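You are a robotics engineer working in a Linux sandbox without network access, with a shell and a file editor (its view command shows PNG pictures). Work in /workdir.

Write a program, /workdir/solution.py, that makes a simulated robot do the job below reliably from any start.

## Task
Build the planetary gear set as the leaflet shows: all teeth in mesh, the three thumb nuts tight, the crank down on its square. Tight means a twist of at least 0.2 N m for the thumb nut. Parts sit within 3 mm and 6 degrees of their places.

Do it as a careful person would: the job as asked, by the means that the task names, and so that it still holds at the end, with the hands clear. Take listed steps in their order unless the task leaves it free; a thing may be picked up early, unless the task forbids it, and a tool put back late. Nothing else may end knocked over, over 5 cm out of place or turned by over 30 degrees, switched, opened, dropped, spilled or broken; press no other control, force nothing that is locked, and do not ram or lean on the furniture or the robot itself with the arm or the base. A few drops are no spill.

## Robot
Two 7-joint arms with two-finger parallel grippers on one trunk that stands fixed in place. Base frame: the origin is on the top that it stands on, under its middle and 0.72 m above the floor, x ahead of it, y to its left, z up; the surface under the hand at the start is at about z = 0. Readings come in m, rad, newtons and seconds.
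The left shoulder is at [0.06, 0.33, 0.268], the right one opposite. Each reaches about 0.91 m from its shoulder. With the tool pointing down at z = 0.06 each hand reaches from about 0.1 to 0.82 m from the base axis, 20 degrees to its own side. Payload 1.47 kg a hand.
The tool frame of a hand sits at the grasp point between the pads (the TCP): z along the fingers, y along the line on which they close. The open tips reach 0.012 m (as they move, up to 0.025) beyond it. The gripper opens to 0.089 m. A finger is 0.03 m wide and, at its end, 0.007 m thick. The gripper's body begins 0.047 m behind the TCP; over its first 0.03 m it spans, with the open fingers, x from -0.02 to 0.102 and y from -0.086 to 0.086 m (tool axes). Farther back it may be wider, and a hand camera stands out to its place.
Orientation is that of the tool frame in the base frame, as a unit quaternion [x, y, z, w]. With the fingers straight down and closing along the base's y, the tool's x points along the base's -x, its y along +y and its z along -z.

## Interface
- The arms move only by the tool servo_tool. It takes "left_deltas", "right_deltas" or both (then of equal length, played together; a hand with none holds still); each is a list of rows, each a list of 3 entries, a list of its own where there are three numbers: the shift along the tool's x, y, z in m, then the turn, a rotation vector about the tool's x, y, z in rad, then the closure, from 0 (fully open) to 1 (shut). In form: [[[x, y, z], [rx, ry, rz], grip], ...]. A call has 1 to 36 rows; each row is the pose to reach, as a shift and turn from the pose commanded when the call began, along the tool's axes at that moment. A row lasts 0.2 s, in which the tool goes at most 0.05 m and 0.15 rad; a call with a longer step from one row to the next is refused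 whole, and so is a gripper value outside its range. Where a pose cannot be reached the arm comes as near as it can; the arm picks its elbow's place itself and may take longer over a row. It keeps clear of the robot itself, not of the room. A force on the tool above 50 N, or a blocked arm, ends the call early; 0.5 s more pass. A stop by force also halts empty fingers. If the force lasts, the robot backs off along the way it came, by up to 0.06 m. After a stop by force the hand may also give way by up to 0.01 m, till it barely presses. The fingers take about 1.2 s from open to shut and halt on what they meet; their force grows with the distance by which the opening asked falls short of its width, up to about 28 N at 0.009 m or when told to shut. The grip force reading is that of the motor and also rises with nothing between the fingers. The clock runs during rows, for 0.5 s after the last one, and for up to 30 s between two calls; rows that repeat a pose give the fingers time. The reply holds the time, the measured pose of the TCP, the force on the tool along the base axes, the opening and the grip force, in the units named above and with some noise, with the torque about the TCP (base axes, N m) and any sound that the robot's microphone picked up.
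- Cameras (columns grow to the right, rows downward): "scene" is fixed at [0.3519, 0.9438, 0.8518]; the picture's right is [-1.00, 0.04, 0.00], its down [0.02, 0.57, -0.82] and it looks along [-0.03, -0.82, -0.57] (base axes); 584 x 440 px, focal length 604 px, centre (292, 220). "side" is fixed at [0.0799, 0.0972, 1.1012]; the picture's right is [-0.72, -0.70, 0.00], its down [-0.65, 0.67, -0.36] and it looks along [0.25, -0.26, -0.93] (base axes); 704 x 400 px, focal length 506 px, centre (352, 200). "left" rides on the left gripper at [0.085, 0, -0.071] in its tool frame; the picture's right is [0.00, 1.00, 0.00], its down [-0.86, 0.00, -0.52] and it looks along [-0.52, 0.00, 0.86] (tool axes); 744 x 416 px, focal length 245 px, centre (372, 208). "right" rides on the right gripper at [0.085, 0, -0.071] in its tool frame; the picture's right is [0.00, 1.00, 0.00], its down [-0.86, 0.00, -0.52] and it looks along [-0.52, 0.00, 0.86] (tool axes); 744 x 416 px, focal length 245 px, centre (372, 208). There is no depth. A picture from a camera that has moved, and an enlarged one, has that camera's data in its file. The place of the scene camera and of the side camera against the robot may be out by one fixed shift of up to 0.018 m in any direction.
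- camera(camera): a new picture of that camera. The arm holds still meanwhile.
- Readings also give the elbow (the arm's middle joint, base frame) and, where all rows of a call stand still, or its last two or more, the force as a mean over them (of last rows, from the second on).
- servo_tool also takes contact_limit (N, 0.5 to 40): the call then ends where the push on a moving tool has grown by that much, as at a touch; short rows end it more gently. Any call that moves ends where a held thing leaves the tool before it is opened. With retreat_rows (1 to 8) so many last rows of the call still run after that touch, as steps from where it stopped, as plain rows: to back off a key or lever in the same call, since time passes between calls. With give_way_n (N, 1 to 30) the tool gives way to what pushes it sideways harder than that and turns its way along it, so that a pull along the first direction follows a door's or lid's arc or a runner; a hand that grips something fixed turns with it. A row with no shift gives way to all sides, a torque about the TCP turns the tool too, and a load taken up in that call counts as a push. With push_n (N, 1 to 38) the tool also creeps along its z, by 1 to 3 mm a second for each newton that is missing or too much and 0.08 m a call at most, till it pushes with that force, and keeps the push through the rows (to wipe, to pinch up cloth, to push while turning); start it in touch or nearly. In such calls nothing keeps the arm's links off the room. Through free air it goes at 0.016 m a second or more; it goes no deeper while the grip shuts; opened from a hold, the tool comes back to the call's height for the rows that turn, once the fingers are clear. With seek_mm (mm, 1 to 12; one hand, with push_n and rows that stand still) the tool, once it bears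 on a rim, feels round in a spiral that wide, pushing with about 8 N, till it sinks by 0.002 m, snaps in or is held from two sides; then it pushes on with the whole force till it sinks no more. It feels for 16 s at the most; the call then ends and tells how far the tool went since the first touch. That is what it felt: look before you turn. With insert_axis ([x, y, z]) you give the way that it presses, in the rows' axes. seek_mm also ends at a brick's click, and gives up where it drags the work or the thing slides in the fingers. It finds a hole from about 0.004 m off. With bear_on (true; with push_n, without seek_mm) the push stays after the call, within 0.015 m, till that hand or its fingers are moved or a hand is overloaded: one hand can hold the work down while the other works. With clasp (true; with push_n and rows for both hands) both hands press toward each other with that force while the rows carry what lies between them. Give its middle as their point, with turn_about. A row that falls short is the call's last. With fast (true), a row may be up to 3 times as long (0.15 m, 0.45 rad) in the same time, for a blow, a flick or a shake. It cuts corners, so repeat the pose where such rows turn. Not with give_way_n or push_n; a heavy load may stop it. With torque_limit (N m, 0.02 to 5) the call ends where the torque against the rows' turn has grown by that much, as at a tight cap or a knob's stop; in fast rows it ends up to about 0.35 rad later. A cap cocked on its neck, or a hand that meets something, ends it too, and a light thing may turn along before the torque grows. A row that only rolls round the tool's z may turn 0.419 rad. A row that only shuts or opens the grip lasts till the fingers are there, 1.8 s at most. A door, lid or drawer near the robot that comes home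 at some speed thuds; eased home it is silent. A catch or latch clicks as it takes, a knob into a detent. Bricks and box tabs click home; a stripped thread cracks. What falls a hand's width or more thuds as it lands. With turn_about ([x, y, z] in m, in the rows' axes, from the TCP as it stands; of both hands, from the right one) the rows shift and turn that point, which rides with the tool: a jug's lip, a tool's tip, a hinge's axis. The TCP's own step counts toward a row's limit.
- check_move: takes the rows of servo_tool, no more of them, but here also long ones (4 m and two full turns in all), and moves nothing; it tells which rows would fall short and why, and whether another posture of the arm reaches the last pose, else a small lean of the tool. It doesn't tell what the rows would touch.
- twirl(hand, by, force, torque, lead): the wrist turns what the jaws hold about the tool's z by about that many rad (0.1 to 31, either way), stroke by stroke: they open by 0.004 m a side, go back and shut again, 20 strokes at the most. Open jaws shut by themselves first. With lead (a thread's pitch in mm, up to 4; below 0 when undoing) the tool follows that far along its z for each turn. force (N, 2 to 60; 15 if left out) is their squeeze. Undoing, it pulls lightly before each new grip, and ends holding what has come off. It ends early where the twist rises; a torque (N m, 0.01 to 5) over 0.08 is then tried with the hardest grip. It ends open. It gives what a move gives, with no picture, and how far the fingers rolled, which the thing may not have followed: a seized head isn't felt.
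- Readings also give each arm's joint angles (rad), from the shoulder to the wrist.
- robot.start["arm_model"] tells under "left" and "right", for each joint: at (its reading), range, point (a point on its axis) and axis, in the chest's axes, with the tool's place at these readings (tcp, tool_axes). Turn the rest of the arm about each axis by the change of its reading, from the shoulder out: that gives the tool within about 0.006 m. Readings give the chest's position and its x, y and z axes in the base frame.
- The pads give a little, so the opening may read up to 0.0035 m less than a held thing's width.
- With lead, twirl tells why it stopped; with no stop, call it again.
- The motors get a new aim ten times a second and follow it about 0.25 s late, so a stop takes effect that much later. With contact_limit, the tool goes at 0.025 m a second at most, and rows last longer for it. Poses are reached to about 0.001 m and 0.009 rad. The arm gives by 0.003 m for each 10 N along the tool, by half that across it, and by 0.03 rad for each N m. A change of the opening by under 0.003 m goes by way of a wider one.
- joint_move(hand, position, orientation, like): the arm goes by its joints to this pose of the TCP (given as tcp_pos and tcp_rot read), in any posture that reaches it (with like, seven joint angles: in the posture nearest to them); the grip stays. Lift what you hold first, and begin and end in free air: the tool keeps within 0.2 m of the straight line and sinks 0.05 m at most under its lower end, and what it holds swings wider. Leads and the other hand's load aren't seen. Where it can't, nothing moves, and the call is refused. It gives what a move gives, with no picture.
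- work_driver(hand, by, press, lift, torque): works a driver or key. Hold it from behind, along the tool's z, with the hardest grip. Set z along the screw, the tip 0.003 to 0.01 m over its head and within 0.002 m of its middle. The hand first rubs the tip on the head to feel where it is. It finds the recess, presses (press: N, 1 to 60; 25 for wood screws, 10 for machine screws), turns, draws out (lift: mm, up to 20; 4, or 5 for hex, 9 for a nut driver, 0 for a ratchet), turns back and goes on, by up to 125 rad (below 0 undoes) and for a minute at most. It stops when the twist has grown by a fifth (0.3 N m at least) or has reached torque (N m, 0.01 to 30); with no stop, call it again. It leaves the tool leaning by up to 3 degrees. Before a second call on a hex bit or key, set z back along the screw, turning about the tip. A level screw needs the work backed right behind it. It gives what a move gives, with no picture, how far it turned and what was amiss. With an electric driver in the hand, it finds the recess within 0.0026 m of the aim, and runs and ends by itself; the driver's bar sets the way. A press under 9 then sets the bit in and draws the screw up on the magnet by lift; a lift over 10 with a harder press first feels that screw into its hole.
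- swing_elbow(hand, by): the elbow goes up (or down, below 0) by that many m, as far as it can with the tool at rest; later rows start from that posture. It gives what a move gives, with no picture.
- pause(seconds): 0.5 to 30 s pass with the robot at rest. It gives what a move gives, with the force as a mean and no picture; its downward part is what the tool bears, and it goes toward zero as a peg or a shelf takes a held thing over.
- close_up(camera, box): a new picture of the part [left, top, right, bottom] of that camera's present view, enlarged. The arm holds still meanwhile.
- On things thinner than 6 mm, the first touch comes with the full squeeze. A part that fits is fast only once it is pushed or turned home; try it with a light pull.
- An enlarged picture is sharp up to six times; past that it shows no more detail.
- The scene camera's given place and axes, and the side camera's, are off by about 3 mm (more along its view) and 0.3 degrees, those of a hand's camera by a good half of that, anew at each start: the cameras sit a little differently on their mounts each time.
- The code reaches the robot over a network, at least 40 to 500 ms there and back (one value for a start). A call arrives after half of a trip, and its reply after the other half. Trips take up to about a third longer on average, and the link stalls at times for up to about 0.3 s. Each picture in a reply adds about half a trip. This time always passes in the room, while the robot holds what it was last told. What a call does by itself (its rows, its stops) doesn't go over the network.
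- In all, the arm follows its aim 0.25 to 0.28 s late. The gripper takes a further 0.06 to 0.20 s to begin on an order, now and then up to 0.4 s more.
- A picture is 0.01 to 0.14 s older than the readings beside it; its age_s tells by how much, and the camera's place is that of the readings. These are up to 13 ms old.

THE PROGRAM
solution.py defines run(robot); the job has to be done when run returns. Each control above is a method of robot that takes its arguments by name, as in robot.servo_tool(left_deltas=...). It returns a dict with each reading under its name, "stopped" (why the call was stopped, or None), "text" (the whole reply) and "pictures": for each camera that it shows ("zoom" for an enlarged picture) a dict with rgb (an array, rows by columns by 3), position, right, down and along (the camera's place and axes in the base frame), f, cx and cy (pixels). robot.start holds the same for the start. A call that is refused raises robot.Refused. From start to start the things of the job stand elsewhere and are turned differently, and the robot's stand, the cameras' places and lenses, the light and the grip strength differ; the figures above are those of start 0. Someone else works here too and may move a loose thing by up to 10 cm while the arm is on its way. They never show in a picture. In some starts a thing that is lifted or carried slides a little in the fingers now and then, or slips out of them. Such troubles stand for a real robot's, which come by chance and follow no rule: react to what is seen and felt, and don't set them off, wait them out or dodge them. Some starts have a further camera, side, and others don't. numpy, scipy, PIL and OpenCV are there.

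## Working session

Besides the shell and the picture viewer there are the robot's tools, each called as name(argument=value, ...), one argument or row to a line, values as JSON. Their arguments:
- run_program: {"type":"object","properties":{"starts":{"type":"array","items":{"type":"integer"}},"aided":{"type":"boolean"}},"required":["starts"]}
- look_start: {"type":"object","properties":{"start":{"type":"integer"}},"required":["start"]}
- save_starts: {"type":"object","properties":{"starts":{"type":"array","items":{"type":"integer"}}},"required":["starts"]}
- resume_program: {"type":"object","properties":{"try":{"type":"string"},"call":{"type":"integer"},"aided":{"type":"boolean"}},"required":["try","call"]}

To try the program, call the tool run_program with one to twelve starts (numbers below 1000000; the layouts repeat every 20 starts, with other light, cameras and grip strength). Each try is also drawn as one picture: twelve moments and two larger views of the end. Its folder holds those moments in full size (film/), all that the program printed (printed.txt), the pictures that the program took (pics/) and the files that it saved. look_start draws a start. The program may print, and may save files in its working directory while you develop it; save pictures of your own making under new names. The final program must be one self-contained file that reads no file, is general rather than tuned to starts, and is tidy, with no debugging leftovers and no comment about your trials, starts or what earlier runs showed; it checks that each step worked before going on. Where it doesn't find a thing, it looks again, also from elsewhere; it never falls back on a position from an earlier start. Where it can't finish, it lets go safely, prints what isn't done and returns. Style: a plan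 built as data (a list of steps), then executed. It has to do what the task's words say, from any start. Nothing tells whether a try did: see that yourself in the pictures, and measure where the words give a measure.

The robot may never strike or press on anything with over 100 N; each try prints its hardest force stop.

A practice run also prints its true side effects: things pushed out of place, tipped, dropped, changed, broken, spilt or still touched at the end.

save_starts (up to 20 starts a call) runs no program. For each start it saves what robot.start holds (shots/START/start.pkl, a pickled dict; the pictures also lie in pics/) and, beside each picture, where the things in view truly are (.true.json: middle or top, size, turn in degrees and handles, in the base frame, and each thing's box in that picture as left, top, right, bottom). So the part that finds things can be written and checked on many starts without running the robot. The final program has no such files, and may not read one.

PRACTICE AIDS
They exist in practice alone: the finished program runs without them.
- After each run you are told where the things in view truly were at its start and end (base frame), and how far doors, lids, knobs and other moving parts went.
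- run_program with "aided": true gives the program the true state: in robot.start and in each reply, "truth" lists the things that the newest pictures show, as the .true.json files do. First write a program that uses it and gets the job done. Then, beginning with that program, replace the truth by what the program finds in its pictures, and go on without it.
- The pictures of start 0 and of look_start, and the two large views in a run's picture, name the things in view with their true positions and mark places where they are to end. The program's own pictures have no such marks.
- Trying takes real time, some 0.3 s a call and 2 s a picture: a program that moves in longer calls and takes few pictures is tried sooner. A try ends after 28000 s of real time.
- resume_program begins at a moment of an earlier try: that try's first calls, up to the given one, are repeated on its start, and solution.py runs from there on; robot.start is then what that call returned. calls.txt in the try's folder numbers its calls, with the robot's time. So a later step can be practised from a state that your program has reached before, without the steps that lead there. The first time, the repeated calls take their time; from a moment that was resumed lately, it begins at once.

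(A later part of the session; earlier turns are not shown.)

```bash
cd /workdir; cat src/a_head.py src/b_shape.py src/c_parts.py
```

```text
"""Builds the planetary gear set: bushes, sun, planets, ring, bridge, thumb nuts, crank."""
from dataclasses import dataclass
from functools import cached_property

import cv2
import numpy as np
from scipy.spatial.transform import Rotation

MM = 1e-3
TAU = 2 * np.pi
UP = np.array([0.0, 0.0, 1.0])


class Trouble(Exception):
    """A step went wrong; it may be tried again."""


# ---------------------------------------------------------------- poses

def turn(vector):
    return Rotation.from_rotvec(vector).as_matrix()


def turn_vector(matrix):
    return Rotation.from_matrix(matrix).as_rotvec()


def pose(place=(0, 0, 0), rotation=None, yaw=0.0):
    out = np.eye(4)
    out[:3, :3] = turn([0, 0, yaw]) if rotation is None else rotation
    out[:3, 3] = place
    return out


def inverse(t):
    return pose(-t[:3, :3].T @ t[:3, 3], t[:3, :3].T)


def apply(t, points):
    return np.asarray(points) @ t[:3, :3].T + t[:3, 3]


def shifted(t, by):
    return pose(t[:3, 3] + by, t[:3, :3])


def nudged(t, step):
    """The pose moved by a shift and a turn along its own axes."""
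    return t @ pose(step[:3], turn(step[3:]))


def yaw_of(t):
    return float(np.arctan2(t[1, 0] - t[0, 1], t[0, 0] + t[1, 1]))


def tilt_of(t):
    return float(np.arccos(np.clip(t[2, 2], -1, 1)))


def wrap(angle, period=TAU):
    return (angle + period / 2) % period - period / 2


def heading(angle):
    return np.array([np.cos(angle), np.sin(angle), 0.0])


def length(vector):
    return float(np.linalg.norm(vector))


def apart(a, b):
    """Level distance between two poses."""
    return length(a[:2, 3] - b[:2, 3])


LOG = open("log.txt", "w")  #DEV
np.set_printoptions(precision=2, suppress=True, linewidth=200)  #DEV
def note(*a): print(*[round(float(x), 3) if isinstance(x, (float, np.floating)) else x for x in a], file=LOG, flush=True)  #DEV
def six(t): return np.r_[t[:3, 3] * 1000, np.degrees(turn_vector(t[:3, :3] @ turn(-UP * yaw_of(t)))[:2]), np.degrees(yaw_of(t))]  #DEV
# ---------------------------------------------------------------- shapes

class Shape:
    """A body made of convex solids, with sample points on its edges. Built in mm, kept in m."""

    def __init__(self, spacing, berth=1.5):
        self.spacing, self.berth = spacing, berth * MM
        self.solids, self.corners, self.barrels = [], [], []
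        self.points, self.tangents = np.zeros((0, 3)), np.zeros((0, 3))

    def _edge(self, points, tangents):
        self.points = np.vstack([self.points, points * MM])
        self.tangents = np.vstack([self.tangents, tangents])

    def line(self, a, b):
        a, b = np.array(a, float), np.array(b, float)
        n = max(1, round(length(b - a) / self.spacing))
        share = (np.arange(n)[:, None] + 0.5) / n
        self._edge(a + share * (b - a), np.tile((b - a) / length(b - a), (n, 1)))
        return self

    def circle(self, radius, z, at=(0, 0)):
        n = max(16, round(TAU * radius / self.spacing))
        a = np.arange(n) * TAU / n
        self._edge(np.c_[at[0] + radius * np.cos(a), at[1] + radius * np.sin(a), np.full(n, z)],
                   np.c_[-np.sin(a), np.cos(a), np.zeros(n)])
        return self

    def bore(self, radius, *ends, at=(0, 0)):
        for z in ends:
            self.circle(radius, z, at)
        return self

    def solid(self, low, high, z0, z1):
        """The solid between two like, convex, anticlockwise outlines at two heights."""
        low, high = np.c_[low, np.full(len(low), z0)] * MM, np.c_[high, np.full(len(high), z1)] * MM
        normals = np.cross(np.roll(low, -1, 0) - low, high - low)
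        normals /= np.linalg.norm(normals, axis=1, keepdims=True)
        offsets = np.r_[(normals * low).sum(1), -z0 * MM, z1 * MM]
        self.solids.append((np.vstack([normals, -UP, UP]), offsets))
        self.corners.append(np.vstack([low, high]))
        return self

    def lathe(self, profile, at=(0, 0)):
        """A round body through the (radius, z) pairs of the profile."""
        a = np.arange(32) * TAU / 32
        unit = np.c_[np.cos(a), np.sin(a)]
        for (r0, z0), (r1, z1) in zip(profile, profile[1:]):
            if z1 > z0:
                self.solid(at + r0 * unit, at + r1 * unit, z0, z1)
                if r0 == r1:
                    self.barrels.append(np.array([*at, r0, z0, z1]) * MM)
        for radius, z in profile:
            self.circle(radius, z, at)
        return self

    def prism(self, outline, z0, z1, sides=None, uprights=None):
        """An upright block; sides and uprights name those of its edges that can be seen."""
        outline = np.array(outline, float)
        n = len(outline)
        for k in range(n) if sides is None else sides:
            for z in (z0, z1):
                self.line([*outline[k], z], [*outline[(k + 1) % n], z])
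        for k in range(n) if uprights is None else uprights:
            self.line([*outline[k], z0], [*outline[k], z1])
        return self.solid(outline, outline, z0, z1)

    def edges(self, eye):
        """All edge samples, with the flanks of round solids as they appear from the eye."""
        points, tangents = [self.points], [self.tangents]
        for x, y, radius, z0, z1 in self.barrels:
            reach = np.hypot(eye[0] - x, eye[1] - y)
            if reach > 1.3 * radius:
                n = max(1, round((z1 - z0) / (self.spacing * MM)))
                z = z0 + (np.arange(n) + 0.5) / n * (z1 - z0)
                for side in (-1, 1):
                    a = np.arctan2(eye[1] - y, eye[0] - x) + side * np.arccos(radius / reach)
                    points.append(np.c_[np.full(n, x + radius * np.cos(a)), np.full(n, y + radius * np.sin(a)), z])
                    tangents.append(np.tile(UP, (n, 1)))
        return np.vstack(points), np.vstack(tangents)

    @cached_property
    def faces(self):
        """All normals and offsets, and where each solid's faces begin."""
        normals, offsets = zip(*self.solids)
        return np.vstack(normals), np.concatenate(offsets), np.cumsum([0, *map(len, offsets)])[:-1]

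    @cached_property
    def vertices(self):
        return np.vstack(self.corners)

    @cached_property
    def middle(self):
        return UP * self.vertices[:, 2].max() / 2

    @cached_property
    def radius(self):
        return float(np.linalg.norm(self.vertices - self.middle, axis=1).max())

    def gap(self, points):
        """How far, at the least, each point is from the body; below zero inside it."""
        normals, offsets, starts = self.faces
        gaps = np.linalg.norm(points - self.middle, axis=1) - self.radius
        near = gaps < 0.08
        if near.any():
            gaps[near] = np.maximum.reduceat(points[near] @ normals.T - offsets, starts, axis=1).min(1)
        return gaps

    def hides(self, points, eye, margin):
        """Which points the body, grown by the margin, hides from the eye (all in the body's frame)."""
        normals, offsets, starts = self.faces
        ray = eye - points
        nearest = np.clip(((self.middle - points) * ray).sum(1) / (ray * ray).sum(1), 0, 1)
        hidden = np.linalg.norm(points + nearest[:, None] * ray - self.middle, axis=1) < self.radius + margin
        if hidden.any():
            rate = (ray[hidden] @ normals.T).astype(np.float32) + 1e-12
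            at = (offsets + margin - points[hidden] @ normals.T).astype(np.float32) / rate
            enter = np.maximum.reduceat(np.where(rate < 0, at, 0), starts, axis=1)
            leave = np.minimum.reduceat(np.where(rate > 0, at, 1), starts, axis=1)
            hidden[hidden] = (enter < leave).any(1)
        return hidden


def spun(outline, angle):
    return np.array(outline, float) @ turn([0, 0, angle])[:2, :2].T


def box(x0, x1, y0, y1):
    return np.array([(x0, y0), (x1, y0), (x1, y1), (x0, y1)], float)


# ---------------------------------------------------------------- the parts (mm; origin in the middle of the underside)
# The shapes follow the edges as they show in pictures, a little inside the chamfers.

STUD_CIRCLE = 48.0


def plate_shape():
    shape = Shape(4).prism(box(-94.6, 94.6, -94.6, 94.6), 0, 9, uprights=())
    shape.spacing = 1.5
    shape.lathe([(2.8, 9), (2.8, 41.5)])
    for k in range(3):
        shape.lathe([(2.8, 9), (2.8, 66.5)], spun((STUD_CIRCLE, 0), k * TAU / 3))
    for k in range(4):
        shape.circle(2.7, 9, spun((86.3, 86.3), k * TAU / 4))
    return shape


def bush_shape():
    shape = Shape(1).lathe([(11.1, 0), (11.1, 2.5)]).lathe([(6.95, 2.5), (6.95, 33.3), (5.7, 35.5)])
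    return shape.bore(3.5, 0, 35.5)


def gear_shape():
    shape = Shape(1.4).lathe([(19, 0), (19, 17.5)]).lathe([(13.8, 17.5), (13.8, 31.7)])
    tooth = [(18.5, -1.6), (22.7, -1.5), (27.55, -0.9), (27.55, 0.9), (22.7, 1.5), (18.5, 1.6)]
    for k in range(12):
        shape.prism(spun(tooth, k * TAU / 12), 0, 17.5, sides=range(5), uprights=(2, 3))
    return shape


def planet_shape():
    return gear_shape().bore(7.4, 0, 31.7)


def sun_shape():
    shape = gear_shape().lathe([(10.9, 31.7), (10.9, 49.7)]).bore(7.4, 0)
    return shape.prism(box(-5.6, 5.6, -5.6, 5.6), 49.7, 65.2)


def ring_shape():
    shape = Shape(2.5).circle(87.2, 0).circle(87.2, 23.1).circle(77.4, 23.1)
    tooth, wall = [(77.4, 2.6), (69.2, 1.35), (69.2, -1.35), (77.4, -2.6)], [(77.2, 6.8), (77.2, -6.8), (86.9, -7.6), (86.9, 7.6)]
    for k in range(36):
        shape.prism(spun(tooth, k * TAU / 36), 0, 23.1, sides=range(3), uprights=(1, 2))
        shape.solid(spun(wall, k * TAU / 36), spun(wall, k * TAU / 36), 0, 23.1)
    return shape


def bridge_shape():
    shape = Shape(1.4).lathe([(19, 0), (19, 15.2)]).bore(11.8, 0, 15.2)
    for k in range(3):
        boss = spun((STUD_CIRCLE, 0), k * TAU / 3)
        shape.prism(spun(box(15, 44, -9, 9), k * TAU / 3), 0, 5.1, sides=(0, 2), uprights=())
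        shape.lathe([(11, 0), (11, 5.1)], boss).bore(3.55, 0, 5.1, at=boss)
    return shape


def nut_shape():
    return Shape(1).lathe([(9.7, 0), (9.7, 9.1)]).lathe([(12.6, 9.1), (12.6, 21.5)]).bore(3.3, 0, 21.5)


def crank_shape():
    shape = Shape(1.2).lathe([(13.4, 0), (13.4, 24.5)])
    shape.prism(box(-26.3, 45.3, -6.65, 6.65), 18.7, 24.5, sides=(0, 1, 2), uprights=(1, 2))
    shape.lathe([(6.7, 24.5), (6.7, 45.6), (4.85, 49.5)], (39, 0))
    return shape.lathe([(9, 16), (9, 29), (8.1, 30.4)], (-26.3, 0))


def leaflet_shape():
    """The leaning board on its stand; the origin is the middle of its foot."""
    shape = Shape(12, berth=12).solid(box(0, 193, -210, 210), box(149, 193, -210, 210), 4, 265)
    corners = [(0, -210, 5), (0, 210, 5), (149, 210, 265), (149, -210, 265)]
    for a, b in zip(corners, corners[1:] + corners[:1]):
        shape.line(a, b)
    return shape


@dataclass(frozen=True)
class Grip:
    """Where a part is pinched: its width there, the height of the finger tips, and the (x, y, yaw) choices."""
    width: float
    tips: float
    choices: tuple = tuple((0, 0, TAU * k / 24) for k in range(24))


@dataclass(frozen=True)
class Kind:
    """A sort of part. It looks the same again after a turn by its period (0: after any turn)."""
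    name: str
    count: int
    shape: Shape
    colour: str
    period: float
    trials: int
    grip: Grip = None


RING_WALL = tuple((*spun((78.2, 0), gap), gap + side) for gap in np.arange(0.5, 36, 2) * TAU / 36 for side in (-TAU / 4, TAU / 4))
PLATE = Kind("plate", 1, plate_shape(), "pale", TAU, 24)
BUSH = Kind("bush", 4, bush_shape(), "yellow", 0, 1, Grip(13.9, 10))
SUN = Kind("sun gear", 1, sun_shape(), "yellow", TAU / 4, 9, Grip(21.8, 34))
PLANET = Kind("planet gear", 3, planet_shape(), "blue", TAU / 12, 3, Grip(27.6, 19.7))
RING = Kind("ring gear", 1, ring_shape(), "dark", TAU / 36, 3, Grip(18, 3.5, RING_WALL))
BRIDGE = Kind("bridge", 1, bridge_shape(), "pale", TAU / 3, 12, Grip(38, 7))
NUT = Kind("thumb nut", 3, nut_shape(), "dark", 0, 1, Grip(25, 10))
CRANK = Kind("crank", 1, crank_shape(), "red", TAU, 36, Grip(26.8, 8, ((0, 0, 0), (0, 0, TAU / 2))))
PARTS = (BUSH, SUN, PLANET, RING, BRIDGE, NUT, CRANK)
LEAFLET = leaflet_shape()
ARM_FOOT = Shape(50).lathe([(62, 0), (62, 14)]).lathe([(52, 14), (52, 340)])
SHOULDER = Shape(50).lathe([(95, 180), (95, 360)])
POST = Shape(50).lathe([(52, 0), (52, 100)]).lathe([(25, 100), (25, 300)], (-15, 0))
```

```bash
cd /workdir; cat src/d_view.py src/e_find.py
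```

```text
# ---------------------------------------------------------------- pictures and model fitting

class View:
    """A picture with its camera. The mount is the camera's small offset from its stated place."""

    def __init__(self, picture, mount=None, blocks=()):
        self.rgb = picture["rgb"]
        self.f, self.centre = picture["f"], np.array([picture["cx"], picture["cy"]]) - 0.5
        axes = np.array([picture["right"], picture["down"], picture["along"]], float).T
        self.stated = pose(picture["position"], Rotation.from_matrix(axes).as_matrix())
        self.mount = np.zeros(6) if mount is None else mount
        self.blocks = list(blocks)
        self.masks, self._tones = None, {}

    @property
    def frame(self):
        return nudged(self.stated, self.mount)

    def project(self, points, frame=None):
        local = apply(inverse(self.frame if frame is None else frame), points)
        depth = np.maximum(local[..., 2], 1e-3)
        return self.centre + self.f * local[..., :2] / depth[..., None], depth

    def lift(self, pixels, z):
        """Where the rays through these pixels meet the level z."""
        frame = self.frame
        pixels = np.asarray(pixels, float)
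        rays = np.concatenate([(pixels - self.centre) / self.f, np.ones(pixels.shape[:-1] + (1,))], -1)
        rays = rays @ frame[:3, :3].T
        return frame[:3, 3] + rays * ((z - frame[2, 3]) / np.minimum(rays[..., 2], -1e-3))[..., None]

    def inside(self, pixels, border=0):
        height, width = self.rgb.shape[:2]
        return (pixels >= border).all(-1) & (pixels[..., 0] < width - 1 - border) & (pixels[..., 1] < height - 1 - border)

    def blocked(self, points, others=(), margin=1.0 * MM):
        """Which points lie behind the fingers or behind the other (shape, pose) pairs."""
        hidden = np.zeros(len(points), bool)
        for shape, place in [*self.blocks, *others]:
            back = inverse(place)
            hidden |= shape.hides(apply(back, points), apply(back, self.frame[:3, 3]), margin)
        return hidden

    def tones(self, blur):
        """Log brightness and two log colour ratios, weighted so that shadows count for little."""
        blur = round(blur * 2) / 2
        if blur not in self._tones:
            smooth = cv2.GaussianBlur(self.rgb.astype(np.float32), (0, 0), blur)
            r, g, b = np.moveaxis(np.sqrt(smooth + 8.0), -1, 0)
            self._tones[blur] = np.dstack([(r + g + b) / 3, 1.6 * (r - g), 1.2 * (b - g)]) / 10
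        return self._tones[blur]


def sample(image, pixels):
    pixels = pixels.astype(np.float32)
    return cv2.remap(image, pixels[..., 0], pixels[..., 1], cv2.INTER_LINEAR, borderMode=cv2.BORDER_REPLICATE)


def visible_edges(view, shape, place, others=()):
    """The shape's edge samples that the view shows: points and tangents in the shape's frame."""
    eye = apply(inverse(place), view.frame[:3, 3])
    points, tangents = shape.edges(eye)
    keep = view.inside(view.project(apply(place, points))[0], 2)
    sight = (eye - points) / np.linalg.norm(eye - points, axis=1, keepdims=True)
    keep &= np.abs((sight * tangents).sum(1)) < 0.97
    points, tangents = points[keep], tangents[keep]
    keep = ~shape.hides(points, eye, -0.12 * MM) & ~view.blocked(apply(place, points), others)
    return points[keep], tangents[keep]


def edge_profiles(view, points, tangents, reach, steps=10):
    """Contrast across the expected edges, up to reach to both sides. Points are in the base frame."""
    pixels, depth = view.project(points)
    along = view.project(points + 0.2 * MM * tangents)[0] - pixels
    along /= np.linalg.norm(along, axis=1, keepdims=True) + 1e-12
    normals = np.c_[-along[:, 1], along[:, 0]]
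    pitch = np.maximum(reach * view.f / depth / steps, 0.35)
    gap = max(1.0, float(np.median(pitch)))
    image = view.tones(max(0.8, 0.7 * gap))
    grid = pixels[:, None] + (pitch[:, None] * np.arange(-steps, steps + 1))[..., None] * normals[:, None]
    change = sum(sample(image, grid + gap * (normals + k * along)[:, None])
                 - sample(image, grid + gap * (k * along - normals)[:, None]) for k in (-1.2, 0, 1.2)) / 3
    return pixels, normals, depth, pitch, np.linalg.norm(change, axis=-1) * view.inside(grid, 1)


def match_edges(view, points, tangents, reach):
    """For each expected edge point the likeliest edge in the picture: pixel, normal, m a pixel, weight."""
    pixels, normals, depth, pitch, contrast = edge_profiles(view, points, tangents, reach)
    steps = contrast.shape[1] // 2
    middle = contrast[:, 1:-1]
    peaks = (middle >= contrast[:, :-2]) & (middle > contrast[:, 2:])
    merit = peaks * middle / (middle + 0.25) * np.exp(-0.5 * (np.arange(1 - steps, steps) / (0.7 * steps)) ** 2)
    best, each = merit.argmax(1) + 1, np.arange(len(points))
    before, top, after = (contrast[each, best + k] for k in (-1, 0, 1))
    offset = best - steps + np.clip(0.5 * (before - after) / np.minimum(before - 2 * top + after, -1e-9), -0.5, 0.5)
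    weight = (merit.max(1) > 0) * np.clip((top - 0.02) / 0.12, 0, 1)
    return pixels + (offset * pitch)[:, None] * normals, normals, depth / view.f, weight


@dataclass
class Fit:
    """Fitted values, the share of the expected edges that were found there, and how many were in view."""
    values: np.ndarray
    support: float
    count: int
    spread: np.ndarray


def fit_edges(scene, sigma, reaches, start=None):
    """Fits parameters so that model edges lie on picture edges.

    scene(values) lists (view, camera frame, shape, pose, other bodies); sigma is each value's prior spread.
    """
    sigma = np.array(sigma, float)
    values = np.zeros(len(sigma)) if start is None else np.array(start, float)
    support, count, spread = 0.0, 0, sigma
    for reach in np.array(reaches) * MM:
        matches = []
        for view, frame, shape, place, others in scene(values):
            points, tangents = visible_edges(view, shape, place, others)
            seen = inverse(frame) @ place
            found = match_edges(view, apply(view.frame @ seen, points), tangents @ (view.frame @ seen)[:3, :3].T,
                                reach) if len(points) else None
            matches.append((points, found))
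        count = sum(len(points) for points, _ in matches)
        if count < 12:
            return Fit(values, 0.0, count, sigma)

        def misses(trial):
            return np.concatenate([((view.project(apply(place, points), frame)[0] - found[0]) * found[1]).sum(1) * found[2]
                                   for (view, frame, _, place, _), (points, found) in zip(scene(trial), matches) if found])

        weight = np.concatenate([found[3] for _, found in matches if found])
        grain = np.concatenate([found[2] for _, found in matches if found])
        noise = np.maximum(0.22 * reach, 0.4 * grain)
        miss = misses(values)
        slope = np.stack([(misses(values + 1e-3 * step) - miss) / 1e-3 for step in np.diag(sigma)], 1)
        step = np.zeros(len(sigma))
        for _ in range(5):
            trust = weight / (1 + ((miss + slope @ step) / noise) ** 2) ** 1.5 / (3 * noise) ** 2
            normal = slope.T @ (slope * trust[:, None]) + np.eye(len(sigma))
            step = -np.linalg.solve(normal, slope.T @ (trust * miss) + values / sigma)
        values = values + step * sigma
        spread = np.sqrt(np.diag(np.linalg.inv(normal))) * sigma
        close = np.abs(miss + slope @ step) < np.maximum(0.4 * MM, 0.9 * grain)
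        support = float(np.mean(close * np.minimum(1, 3 * weight)))
    return Fit(values, support, count, spread)


# ---------------------------------------------------------------- finding things on the mat

BENCH = np.array([[-0.02, -0.72], [0.8, 0.62]])


def on_bench(points):
    return ((points[..., :2] > BENCH[0]) & (points[..., :2] < BENCH[1])).all(-1)


def silhouette(view, shape, place, window=None):
    """The pixels that the shape covers, in the whole picture or in a window (left, top, right, bottom) of it."""
    left, top, right, bottom = (0, 0, *view.rgb.shape[1::-1]) if window is None else window
    mask = np.zeros((bottom - top, right - left), np.uint8)
    pixels = np.clip(view.project(apply(place, shape.vertices))[0] - (left, top), -2000, 2000)
    for some in np.split(np.round(pixels * 16).astype(np.int32), np.cumsum([len(c) for c in shape.corners])[:-1]):
        cv2.fillConvexPoly(mask, cv2.convexHull(some), 1, cv2.LINE_8, 4)
    return mask > 0


def colour_masks(view):
    """Sorts the pixels by how they differ from the green mat around them."""
    if view.masks is None:
        r, g, b = np.moveaxis(np.log(cv2.GaussianBlur(view.rgb.astype(np.float32), (0, 0), 0.8) + 6), -1, 0)
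        tint = np.dstack([r - g, b - g, g])
        seen = np.ones(g.shape, bool)
        for shape, place in view.blocks:
            seen &= ~silhouette(view, shape, place)
        mat = seen & on_bench(view.lift(np.dstack(np.indices(g.shape)[::-1]), 0)) & (g > np.percentile(g, 90) - 1.1)
        mat &= (np.abs(r - b) < 0.2) & (g - 0.6 * r - 0.4 * b > 0.07)
        usual = np.median(tint[mat], axis=0) if mat.any() else np.median(tint, axis=(0, 1))
        change = tint - usual
        for _ in range(3):
            mat = seen & (np.linalg.norm(change[..., :2], axis=-1) < 0.05) & (np.abs(change[..., 2]) < 0.8)
            known = cv2.resize(np.dstack([tint - usual, np.ones_like(g)]) * mat[..., None], None, fx=0.125, fy=0.125,
                               interpolation=cv2.INTER_AREA)
            known = cv2.resize(cv2.GaussianBlur(known, (0, 0), 2.5), g.shape[::-1])
            change = tint - usual - known[..., :3] / (known[..., 3:] + 0.02)
        red, blue, light = np.moveaxis(change, -1, 0)
        other = seen & (np.hypot(np.hypot(red, blue), 0.08 * light) > 0.08)
        masks = {"red": (red > 0.45) & (blue > -0.2), "blue": blue - red > 0.22, "yellow": (blue < -0.14) & (red > 0.08)}
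        grey = ~(masks["red"] | masks["blue"] | masks["yellow"])
        masks.update(pale=grey & (light > 0.05), dark=grey & (light < 0.1), other=other)
        view.masks = {name: mask & other for name, mask in masks.items()} | {"mat": seen & ~other, "seen": seen}
    return view.masks


def blobs(view, colour):
    """Patches that are mostly of that colour: (window, mask in the window)."""
    masks = colour_masks(view)
    for mask in (masks["other"], masks[colour]):
        _, labels, stats, _ = cv2.connectedComponentsWithStats(mask.astype(np.uint8), connectivity=4)
        for label in np.flatnonzero(stats[1:, 4] > 30) + 1:
            x, y, width, height, area = stats[label]
            room = 4 + max(width, height) // 3
            window = max(x - room, 0), max(y - room, 0), min(x + width + room, mask.shape[1]), min(y + height + room, mask.shape[0])
            cut = np.s_[window[1]:window[3], window[0]:window[2]]
            patch = labels[cut] == label
            if (patch & masks[colour][cut]).sum() > 0.35 * area:
                yield window, patch


def overlay_blob(view, shape, rest, window, patch):
    """Slides the resting shape over the mat till it covers the patch; returns the overlap and the pose."""
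    def ground(mask):
        return view.lift(np.argwhere(mask).mean(0)[::-1] + window[:2], middle[2])

    middle = apply(rest, shape.middle)
    place = shifted(rest, ground(patch) - middle)
    for _ in range(2):
        cover = silhouette(view, shape, place, window)
        if not on_bench(place[:3, 3]) or not 0.4 < cover.sum() / patch.sum() < 2.5:
            return 0.0, place
        place = shifted(place, ground(patch) - ground(cover))
    cover = silhouette(view, shape, place, window)
    return (cover & patch).sum() / (cover | patch).sum(), place


def refit(views, shape, place, others=(), reaches=(3, 2, 1.2, 0.8)):
    """Fits the level position and the turn of a resting thing to the edges in the views."""
    def moved(values):
        return pose(place[:3, 3] + [*values[:2], 0], turn(UP * values[2]) @ place[:3, :3])

    fit = fit_edges(lambda values: [(view, view.frame, shape, moved(values), others) for view in views],
                    [5 * MM, 5 * MM, 0.15], reaches)
    return moved(fit.values), fit


@dataclass(eq=False)
class Thing:
    kind: Kind
    place: np.ndarray
    merit: float = 0.0


def spot(view, kinds):
    """The things of these kinds that the view shows."""
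    found = []
    for kind in kinds:
        for window, patch in blobs(view, kind.colour):
            tried = [overlay_blob(view, kind.shape, pose(), window, patch)]
            if tried[0][0] == 0:
                continue
            tried += [overlay_blob(view, kind.shape, pose(yaw=kind.period * k / kind.trials), window, patch)
                      for k in range(1, kind.trials)]
            best = max(overlap for overlap, _ in tried)
            for overlap, place in sorted(tried, key=lambda trial: -trial[0])[:4]:
                if overlap > max(0.5, best - 0.06):
                    place, fit = refit([view], kind.shape, place)
                    found.append(Thing(kind, place, overlap * fit.support))
                    found[-1].dbg = (overlap, fit.support)  #DEV
    return distinct(found)


def distinct(things):
    """Of things that claim the same spot, only the best."""
    kept = []
    for thing in sorted(things, key=lambda thing: -thing.merit):
        if all(apart(thing.place, other.place) > 0.018 for other in kept):
            kept.append(thing)
    return kept


def find_leaflets(views):
    """Searches the bench for pale leaning boards with the mat before and beside their foot."""
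    across = np.linspace(-0.2, 0.2, 11)
    board = np.array([(0.149 * up, y, 0.265 * up) for up in (0.04, 0.3) for y in across])
    ground = np.array([(-0.01, y, 0) for y in across] + [(x, side * y, 0) for x in (0.01, 0.03) for side in (-1, 1) for y in (0.22, 0.235)])
    spots = np.array([(x, y, 0) for x in np.arange(0.3, BENCH[1, 0], 0.008) for y in np.arange(-0.6, 0.85, 0.008)])
    score = np.ones(len(spots))
    for points, colour in ((board, "pale"), (ground, "mat")):
        hits, looks = np.zeros((2, len(spots), len(points)))
        for view in views:
            pixels, masks = view.project(spots[:, None] + points)[0], colour_masks(view)
            seen = view.inside(pixels) * sample(masks["seen"].astype(np.float32), pixels)
            looks += seen
            hits += seen * sample(masks[colour].astype(np.float32), pixels)
        score *= (hits / (looks + 0.2)).mean(1)
    boards = []
    while score.max() > 0.25:
        best = spots[score.argmax()]
        boards.append(refit(views, LEAFLET, pose(best), reaches=(14, 9, 5, 3))[0])
        score[np.abs(spots[:, 1] - best[1]) < 0.42] = 0
    return boards
```

```bash
cd /workdir; cat src/f_hand.py src/g_plan.py
```

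```text
# ---------------------------------------------------------------- the hands
# A hand's pose is its tool frame turned so that z points up: the camera then sits at -x, the jaws close along y.

FLIP = pose(rotation=np.diag([-1.0, 1.0, -1.0]))
CAMERA = FLIP @ pose([0.085, 0, -0.070], np.array([[0, 1, 0], [-0.855, 0, -0.518], [-0.518, 0, 0.855]]).T)
FULL_OPENING = 0.089
ROW_SHIFT, ROW_TURN, MOST_ROWS = 0.047, 0.138, 36
WRIST, NEAREST, FARTHEST, ROLL_MARGIN = 0.25, 0.19, 0.71, 0.4


def tip_depth(opening):
    """How far the finger tips reach below the TCP: the jaws swing on parallel links."""
    return float(np.sqrt(0.055 ** 2 - (opening / 2 - 0.009) ** 2) - 0.0296)


def finger_shape(opening):
    """What of the gripper can come between the camera and the work."""
    shape, face, tip = Shape(3), opening / 2 / MM - 0.5, -tip_depth(opening) / MM - 1
    for side in (-1, 1):
        def slab(half, thick):
            return box(-half, half, *sorted((side * face, side * (face + thick))))
        shape.solid(slab(9.5, 8), slab(16, 9), tip, tip + 13)
        shape.solid(slab(16, 11), slab(17, 17), tip + 13, tip + 45)
        shape.solid(slab(19, 25), box(-22, 22, *sorted((side * 10, side * 72))), tip + 42, 80)
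    return shape.solid(box(-23, 23, -55, 55), box(-40, 40, -55, 55), 42, 150)


def hand_balls(opening):
    """Spheres (x, y, z, radius) that cover the fingers, the gripper, the camera and the wrist."""
    tip, face, balls = -tip_depth(opening), opening / 2, []
    for side in (-1, 1):
        balls += [(x, side * (face + 0.004), tip + 0.004, 0.004) for x in (-0.008, 0, 0.008)]
        balls += [(x, side * (face + 0.006), tip + z, 0.006) for x in (-0.01, 0, 0.01) for z in (0.016, 0.028)]
        balls += [(x, side * (face + 0.013), tip + 0.05, 0.013) for x in (-0.006, 0.006)]
        balls += [(0, side * (face / 2 + 0.04), 0.062, 0.018), (0, side * 0.03, 0.1, 0.038)]
    balls += [(-0.085, 0, 0.075, 0.024), (-0.062, 0, 0.11, 0.016)]
    balls += [(0, 0, z, 0.047) for z in (0.13, 0.17, 0.21, 0.25, 0.29)]
    return np.array(balls)


def line(start, goal, step=ROW_SHIFT, swivel=ROW_TURN):
    """Evenly spaced poses from after the start up to the goal."""
    change = inverse(start) @ goal
    motion = np.r_[change[:3, 3], turn_vector(change[:3, :3])]
    n = int(np.ceil(max(1, length(motion[:3]) / step, length(motion[3:]) / swivel)))
    return [nudged(start, motion * k / n) for k in range(1, n + 1)]


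class Hand:
    """One arm with its gripper and camera, and the part that it holds."""

    def __init__(self, robot, name):
        self.robot, self.name, self.reply = robot, name, robot.start
        self.shoulder = np.array(robot.start["arm_model"][name]["point"][0][:2]) + robot.start["chest position"][:2]
        self.side = 1 if name == "left" else -1
        self.mount, self.plate = np.zeros(6), None
        self.closure, self.load, self.parked = 0.0, None, False

    def reading(self, name):
        return self.reply[f"{self.name}_{name}"]

    @property
    def now(self):
        return pose(self.reading("tcp_pos"), Rotation.from_quat(self.reading("tcp_rot")).as_matrix()) @ FLIP

    @property
    def opening(self):
        return self.reading("opening")

    def balls(self):
        """Spheres that cover the hand and what it holds."""
        if self.load is None:
            return hand_balls(self.opening)
        points = apply(self.load.place, self.load.kind.shape.vertices[::7])
        return np.vstack([hand_balls(self.opening), np.c_[points, np.zeros(len(points))]])

    def polar(self, place):
        """The wrist's reach and bearing from the shoulder, the height, the roll (within 0 to TAU) and the lean."""
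        out = place[:2, 3] + WRIST * place[:2, 2] - self.shoulder
        bearing, yaw = np.arctan2(out[1], out[0]), yaw_of(place)
        lean = turn_vector(turn(-UP * yaw) @ place[:3, :3])[:2]
        return np.array([length(out), bearing, place[2, 3], (yaw - bearing) % TAU, *lean])

    def from_polar(self, reach, bearing, z, roll, lean_x=0.0, lean_y=0.0):
        rotation = turn(UP * (roll + bearing)) @ turn([lean_x, lean_y, 0])
        return pose([*(self.shoulder + reach * heading(bearing)[:2] - WRIST * rotation[:2, 2]), z], rotation)

    def strain(self, place):
        """Zero for an easy pose, about one at the edge of what the arm can do, infinite beyond."""
        reach, _, _, roll = self.polar(place)[:4]
        if not (NEAREST <= reach <= FARTHEST and ROLL_MARGIN <= roll <= TAU - ROLL_MARGIN):
            return np.inf
        return max(0.0, (0.27 - reach) / 0.08, (reach - 0.63) / 0.08) + (abs(roll - np.pi) / (np.pi - ROLL_MARGIN)) ** 4

    def rows_to(self, places):
        back, rows, last = inverse(self.now @ FLIP), [], np.zeros(3)
        for place in places:
            step = back @ place @ FLIP
            short = turn_vector(step[:3, :3])
            last = min(short, short * (1 - TAU / max(length(short), 1e-9)), key=lambda vector: length(vector - last))
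            rows.append([step[:3, 3].tolist(), last.tolist(), self.closure])
        return rows

    def can_follow(self, places):
        rows = self.rows_to(places[::-1][::1 + len(places) // MOST_ROWS][::-1])
        try:
            verdict = self.robot.check_move(**{f"{self.name}_deltas": rows})["text"]
        except self.robot.Refused as refusal:
            verdict = str(refusal)
        if "every row is in reach" not in verdict: note("      check:", len(rows), verdict[:60], "...", verdict[verdict.find("("):][:200])  #DEV
        return "every row is in reach" in verdict

    def servo(self, rows, **options):
        self.reply = self.robot.servo_tool(**{f"{self.name}_deltas": rows}, **options)
        if self.reply["stopped"] and "as much as was asked" not in self.reply["stopped"]: note("      stop:", self.reply["stopped"][:250], six(self.now), self.reading("force"), self.opening)  #DEV
        return self.reply["stopped"]

    def follow(self, places, **options):
        """Runs through the poses; returns why it stopped, or None."""
        while places:
            places = [step for a, b in zip([self.now, *places], places) for step in line(a, b, 0.049, 0.145)]
            count = min([MOST_ROWS, *(k for k, row in enumerate(self.rows_to(places)) if length(row[1]) > 2.8)])
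            some, places = places[:count], places[count:]
            stopped = self.servo(self.rows_to(some), **options)
            if stopped:
                return stopped
            miss = inverse(self.now) @ some[-1]
            if length(miss[:3, 3]) > 0.012 or length(turn_vector(miss[:3, :3])) > 0.05:
                note("      fell short", six(miss), self.reading("joint angles"), self.reply["text"][:300])  #DEV
                return "the arm fell short"
        return None

    def go(self, goal, step=ROW_SHIFT, **options):
        return self.follow(line(self.now, goal, step), **options)

    def settle(self, goal, point, tolerance):
        """Corrects the pose till that point of the hand is, seen from above, close enough to where the goal has it."""
        for _ in range(4):
            if length((apply(self.now, point) - apply(goal, point)) * [1, 1, 0.4]) < tolerance or self.go(goal):
                break

    def aim_jaws(self, opening):
        """The jaws go to this opening during the next move."""
        self.closure = float(np.clip(1 - opening / FULL_OPENING, 0, 1))

    def set_jaws(self, opening):
        self.aim_jaws(opening)
        self.servo([[[0, 0, 0], [0, 0, 0], self.closure]])

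    def swing(self, polars):
        """Poses along straight lines in polar coordinates."""
        places = []
        for a, b in zip(polars, polars[1:]):
            rough = [self.from_polar(*polar) for polar in np.linspace(a, b, 5)]
            rows = 4 * max(len(line(p, q, ROW_SHIFT / 8, ROW_TURN / 8)) for p, q in zip(rough, rough[1:])) // 8 + 1
            places += [self.from_polar(*polar) for polar in np.linspace(a, b, rows + 1)[1:]]
        return places

    def routes(self, goal, height):
        """Ways to the goal at no less than that height: direct, out in front of the shoulder, or higher up."""
        start = self.now
        a, b = self.polar(start), self.polar(goal)
        wrist = np.pi + self.side * self.reading("joint angles")[6]
        a[3] = wrist + wrap(a[3] - wrist)
        for extra in (0.0, 0.06, 0.2):
            first, last = (np.r_[end[:2], max(end[2], height + extra), end[3:]] for end in (a, b))
            rise, sink = [a] * bool(first[2] > a[2] + MM), [b] * bool(last[2] > b[2] + MM)
            yield self.swing([*rise, first, last, *sink])
            for reach in (0.5, 0.38):
                by = [np.r_[min(reach, max(0.3, end[0])), np.clip(end[1], -1, 1), end[2:]] for end in (first, last)]
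                yield self.swing([*rise, first, *by, last, *sink])

    def look(self, points=None):
        """A picture of the whole view, or enlarged around these points."""
        if points is None:
            picture = self.robot.camera(camera=self.name)["pictures"][self.name]
        else:
            whole = self.robot.start["pictures"][self.name]
            size = np.array(whole["rgb"].shape[1::-1], float)
            pixels = np.clip(View(whole).project(points, self.now @ CAMERA)[0], 0, size)
            low, high = pixels.min(0) - 10, pixels.max(0) + 10
            half = size * np.clip(((high - low) / size).max(), 1 / 6, 0.99) / 2
            middle = np.clip((low + high) / 2, half, size - half)
            window = [round(float(edge), 1) for edge in (*(middle - half), *(middle + half))]
            picture = self.robot.close_up(camera=self.name, box=window)["pictures"]["zoom"]
        return View(picture, self.mount, [(finger_shape(self.opening), self.now)])


# ---------------------------------------------------------------- the plan

STUDS = tuple(tuple(spun((STUD_CIRCLE, 0), k * TAU / 3)) for k in range(3))
PLATE_TOP, GEAR_SEAT, GEAR_TOP, PIN_TOP, BUSH_END, NUT_SEAT, SQUARE_FOOT, STUD_TOP, SQUARE_TOP = 10, 13, 31, 42, 46, 52, 63, 67, 79


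def yaws(built, kind):
    return [(np.arctan2(thing.place[1, 3], thing.place[0, 3]), yaw_of(thing.place)) for thing in built if thing.kind is kind]


def any_way(built, at):
    return 0.0, 0.0


def into_sun(built, at):
    """The turn, and its period, at which a planet's teeth fall into the sun's gaps."""
    return 2 * np.arctan2(at[1], at[0]) - yaws(built, SUN)[0][1] + TAU / 24, TAU / 12


def over_planets(built, at):
    """The turn at which the ring's teeth fall into the gaps of all planets."""
    wanted = [way + wrap(yaw - way, TAU / 12) / 3 + TAU / 72 for way, yaw in yaws(built, PLANET)]
    spread = wrap(np.array(wanted) - wanted[0], TAU / 36)
    return wanted[0] + (spread.min() + spread.max()) / 2, TAU / 36


def over_studs(built, at):
    return 0.0, TAU / 3


def on_square(built, at):
    return yaws(built, SUN)[0][1], TAU / 4


@dataclass(frozen=True)
class Step:
    """One part to fit: where on the plate, at which heights its underside first meets its guide and ends (mm)."""
    name: str
    kind: Kind
    at: tuple
    entry: float
    seat: float
    turned: object = any_way
    screwed: bool = False


PLAN = [
    Step("bush on the middle pin", BUSH, (0, 0), PIN_TOP, PLATE_TOP),
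    *(Step(f"bush on stud {k + 1}", BUSH, at, STUD_TOP, PLATE_TOP) for k, at in enumerate(STUDS)),
    Step("sun gear on the middle bush", SUN, (0, 0), BUSH_END, GEAR_SEAT),
    *(Step(f"planet gear {k + 1} in mesh", PLANET, at, BUSH_END, GEAR_SEAT, into_sun) for k, at in enumerate(STUDS)),
    Step("ring gear in mesh", RING, (0, 0), GEAR_TOP, PLATE_TOP, over_planets),
    Step("bridge on the studs", BRIDGE, (0, 0), STUD_TOP, BUSH_END, over_studs),
    *(Step(f"thumb nut {k + 1} tight", NUT, at, STUD_TOP, NUT_SEAT, screwed=True) for k, at in enumerate(STUDS)),
    Step("crank down on the square", CRANK, (0, 0), SQUARE_TOP, SQUARE_FOOT, on_square),
]
```

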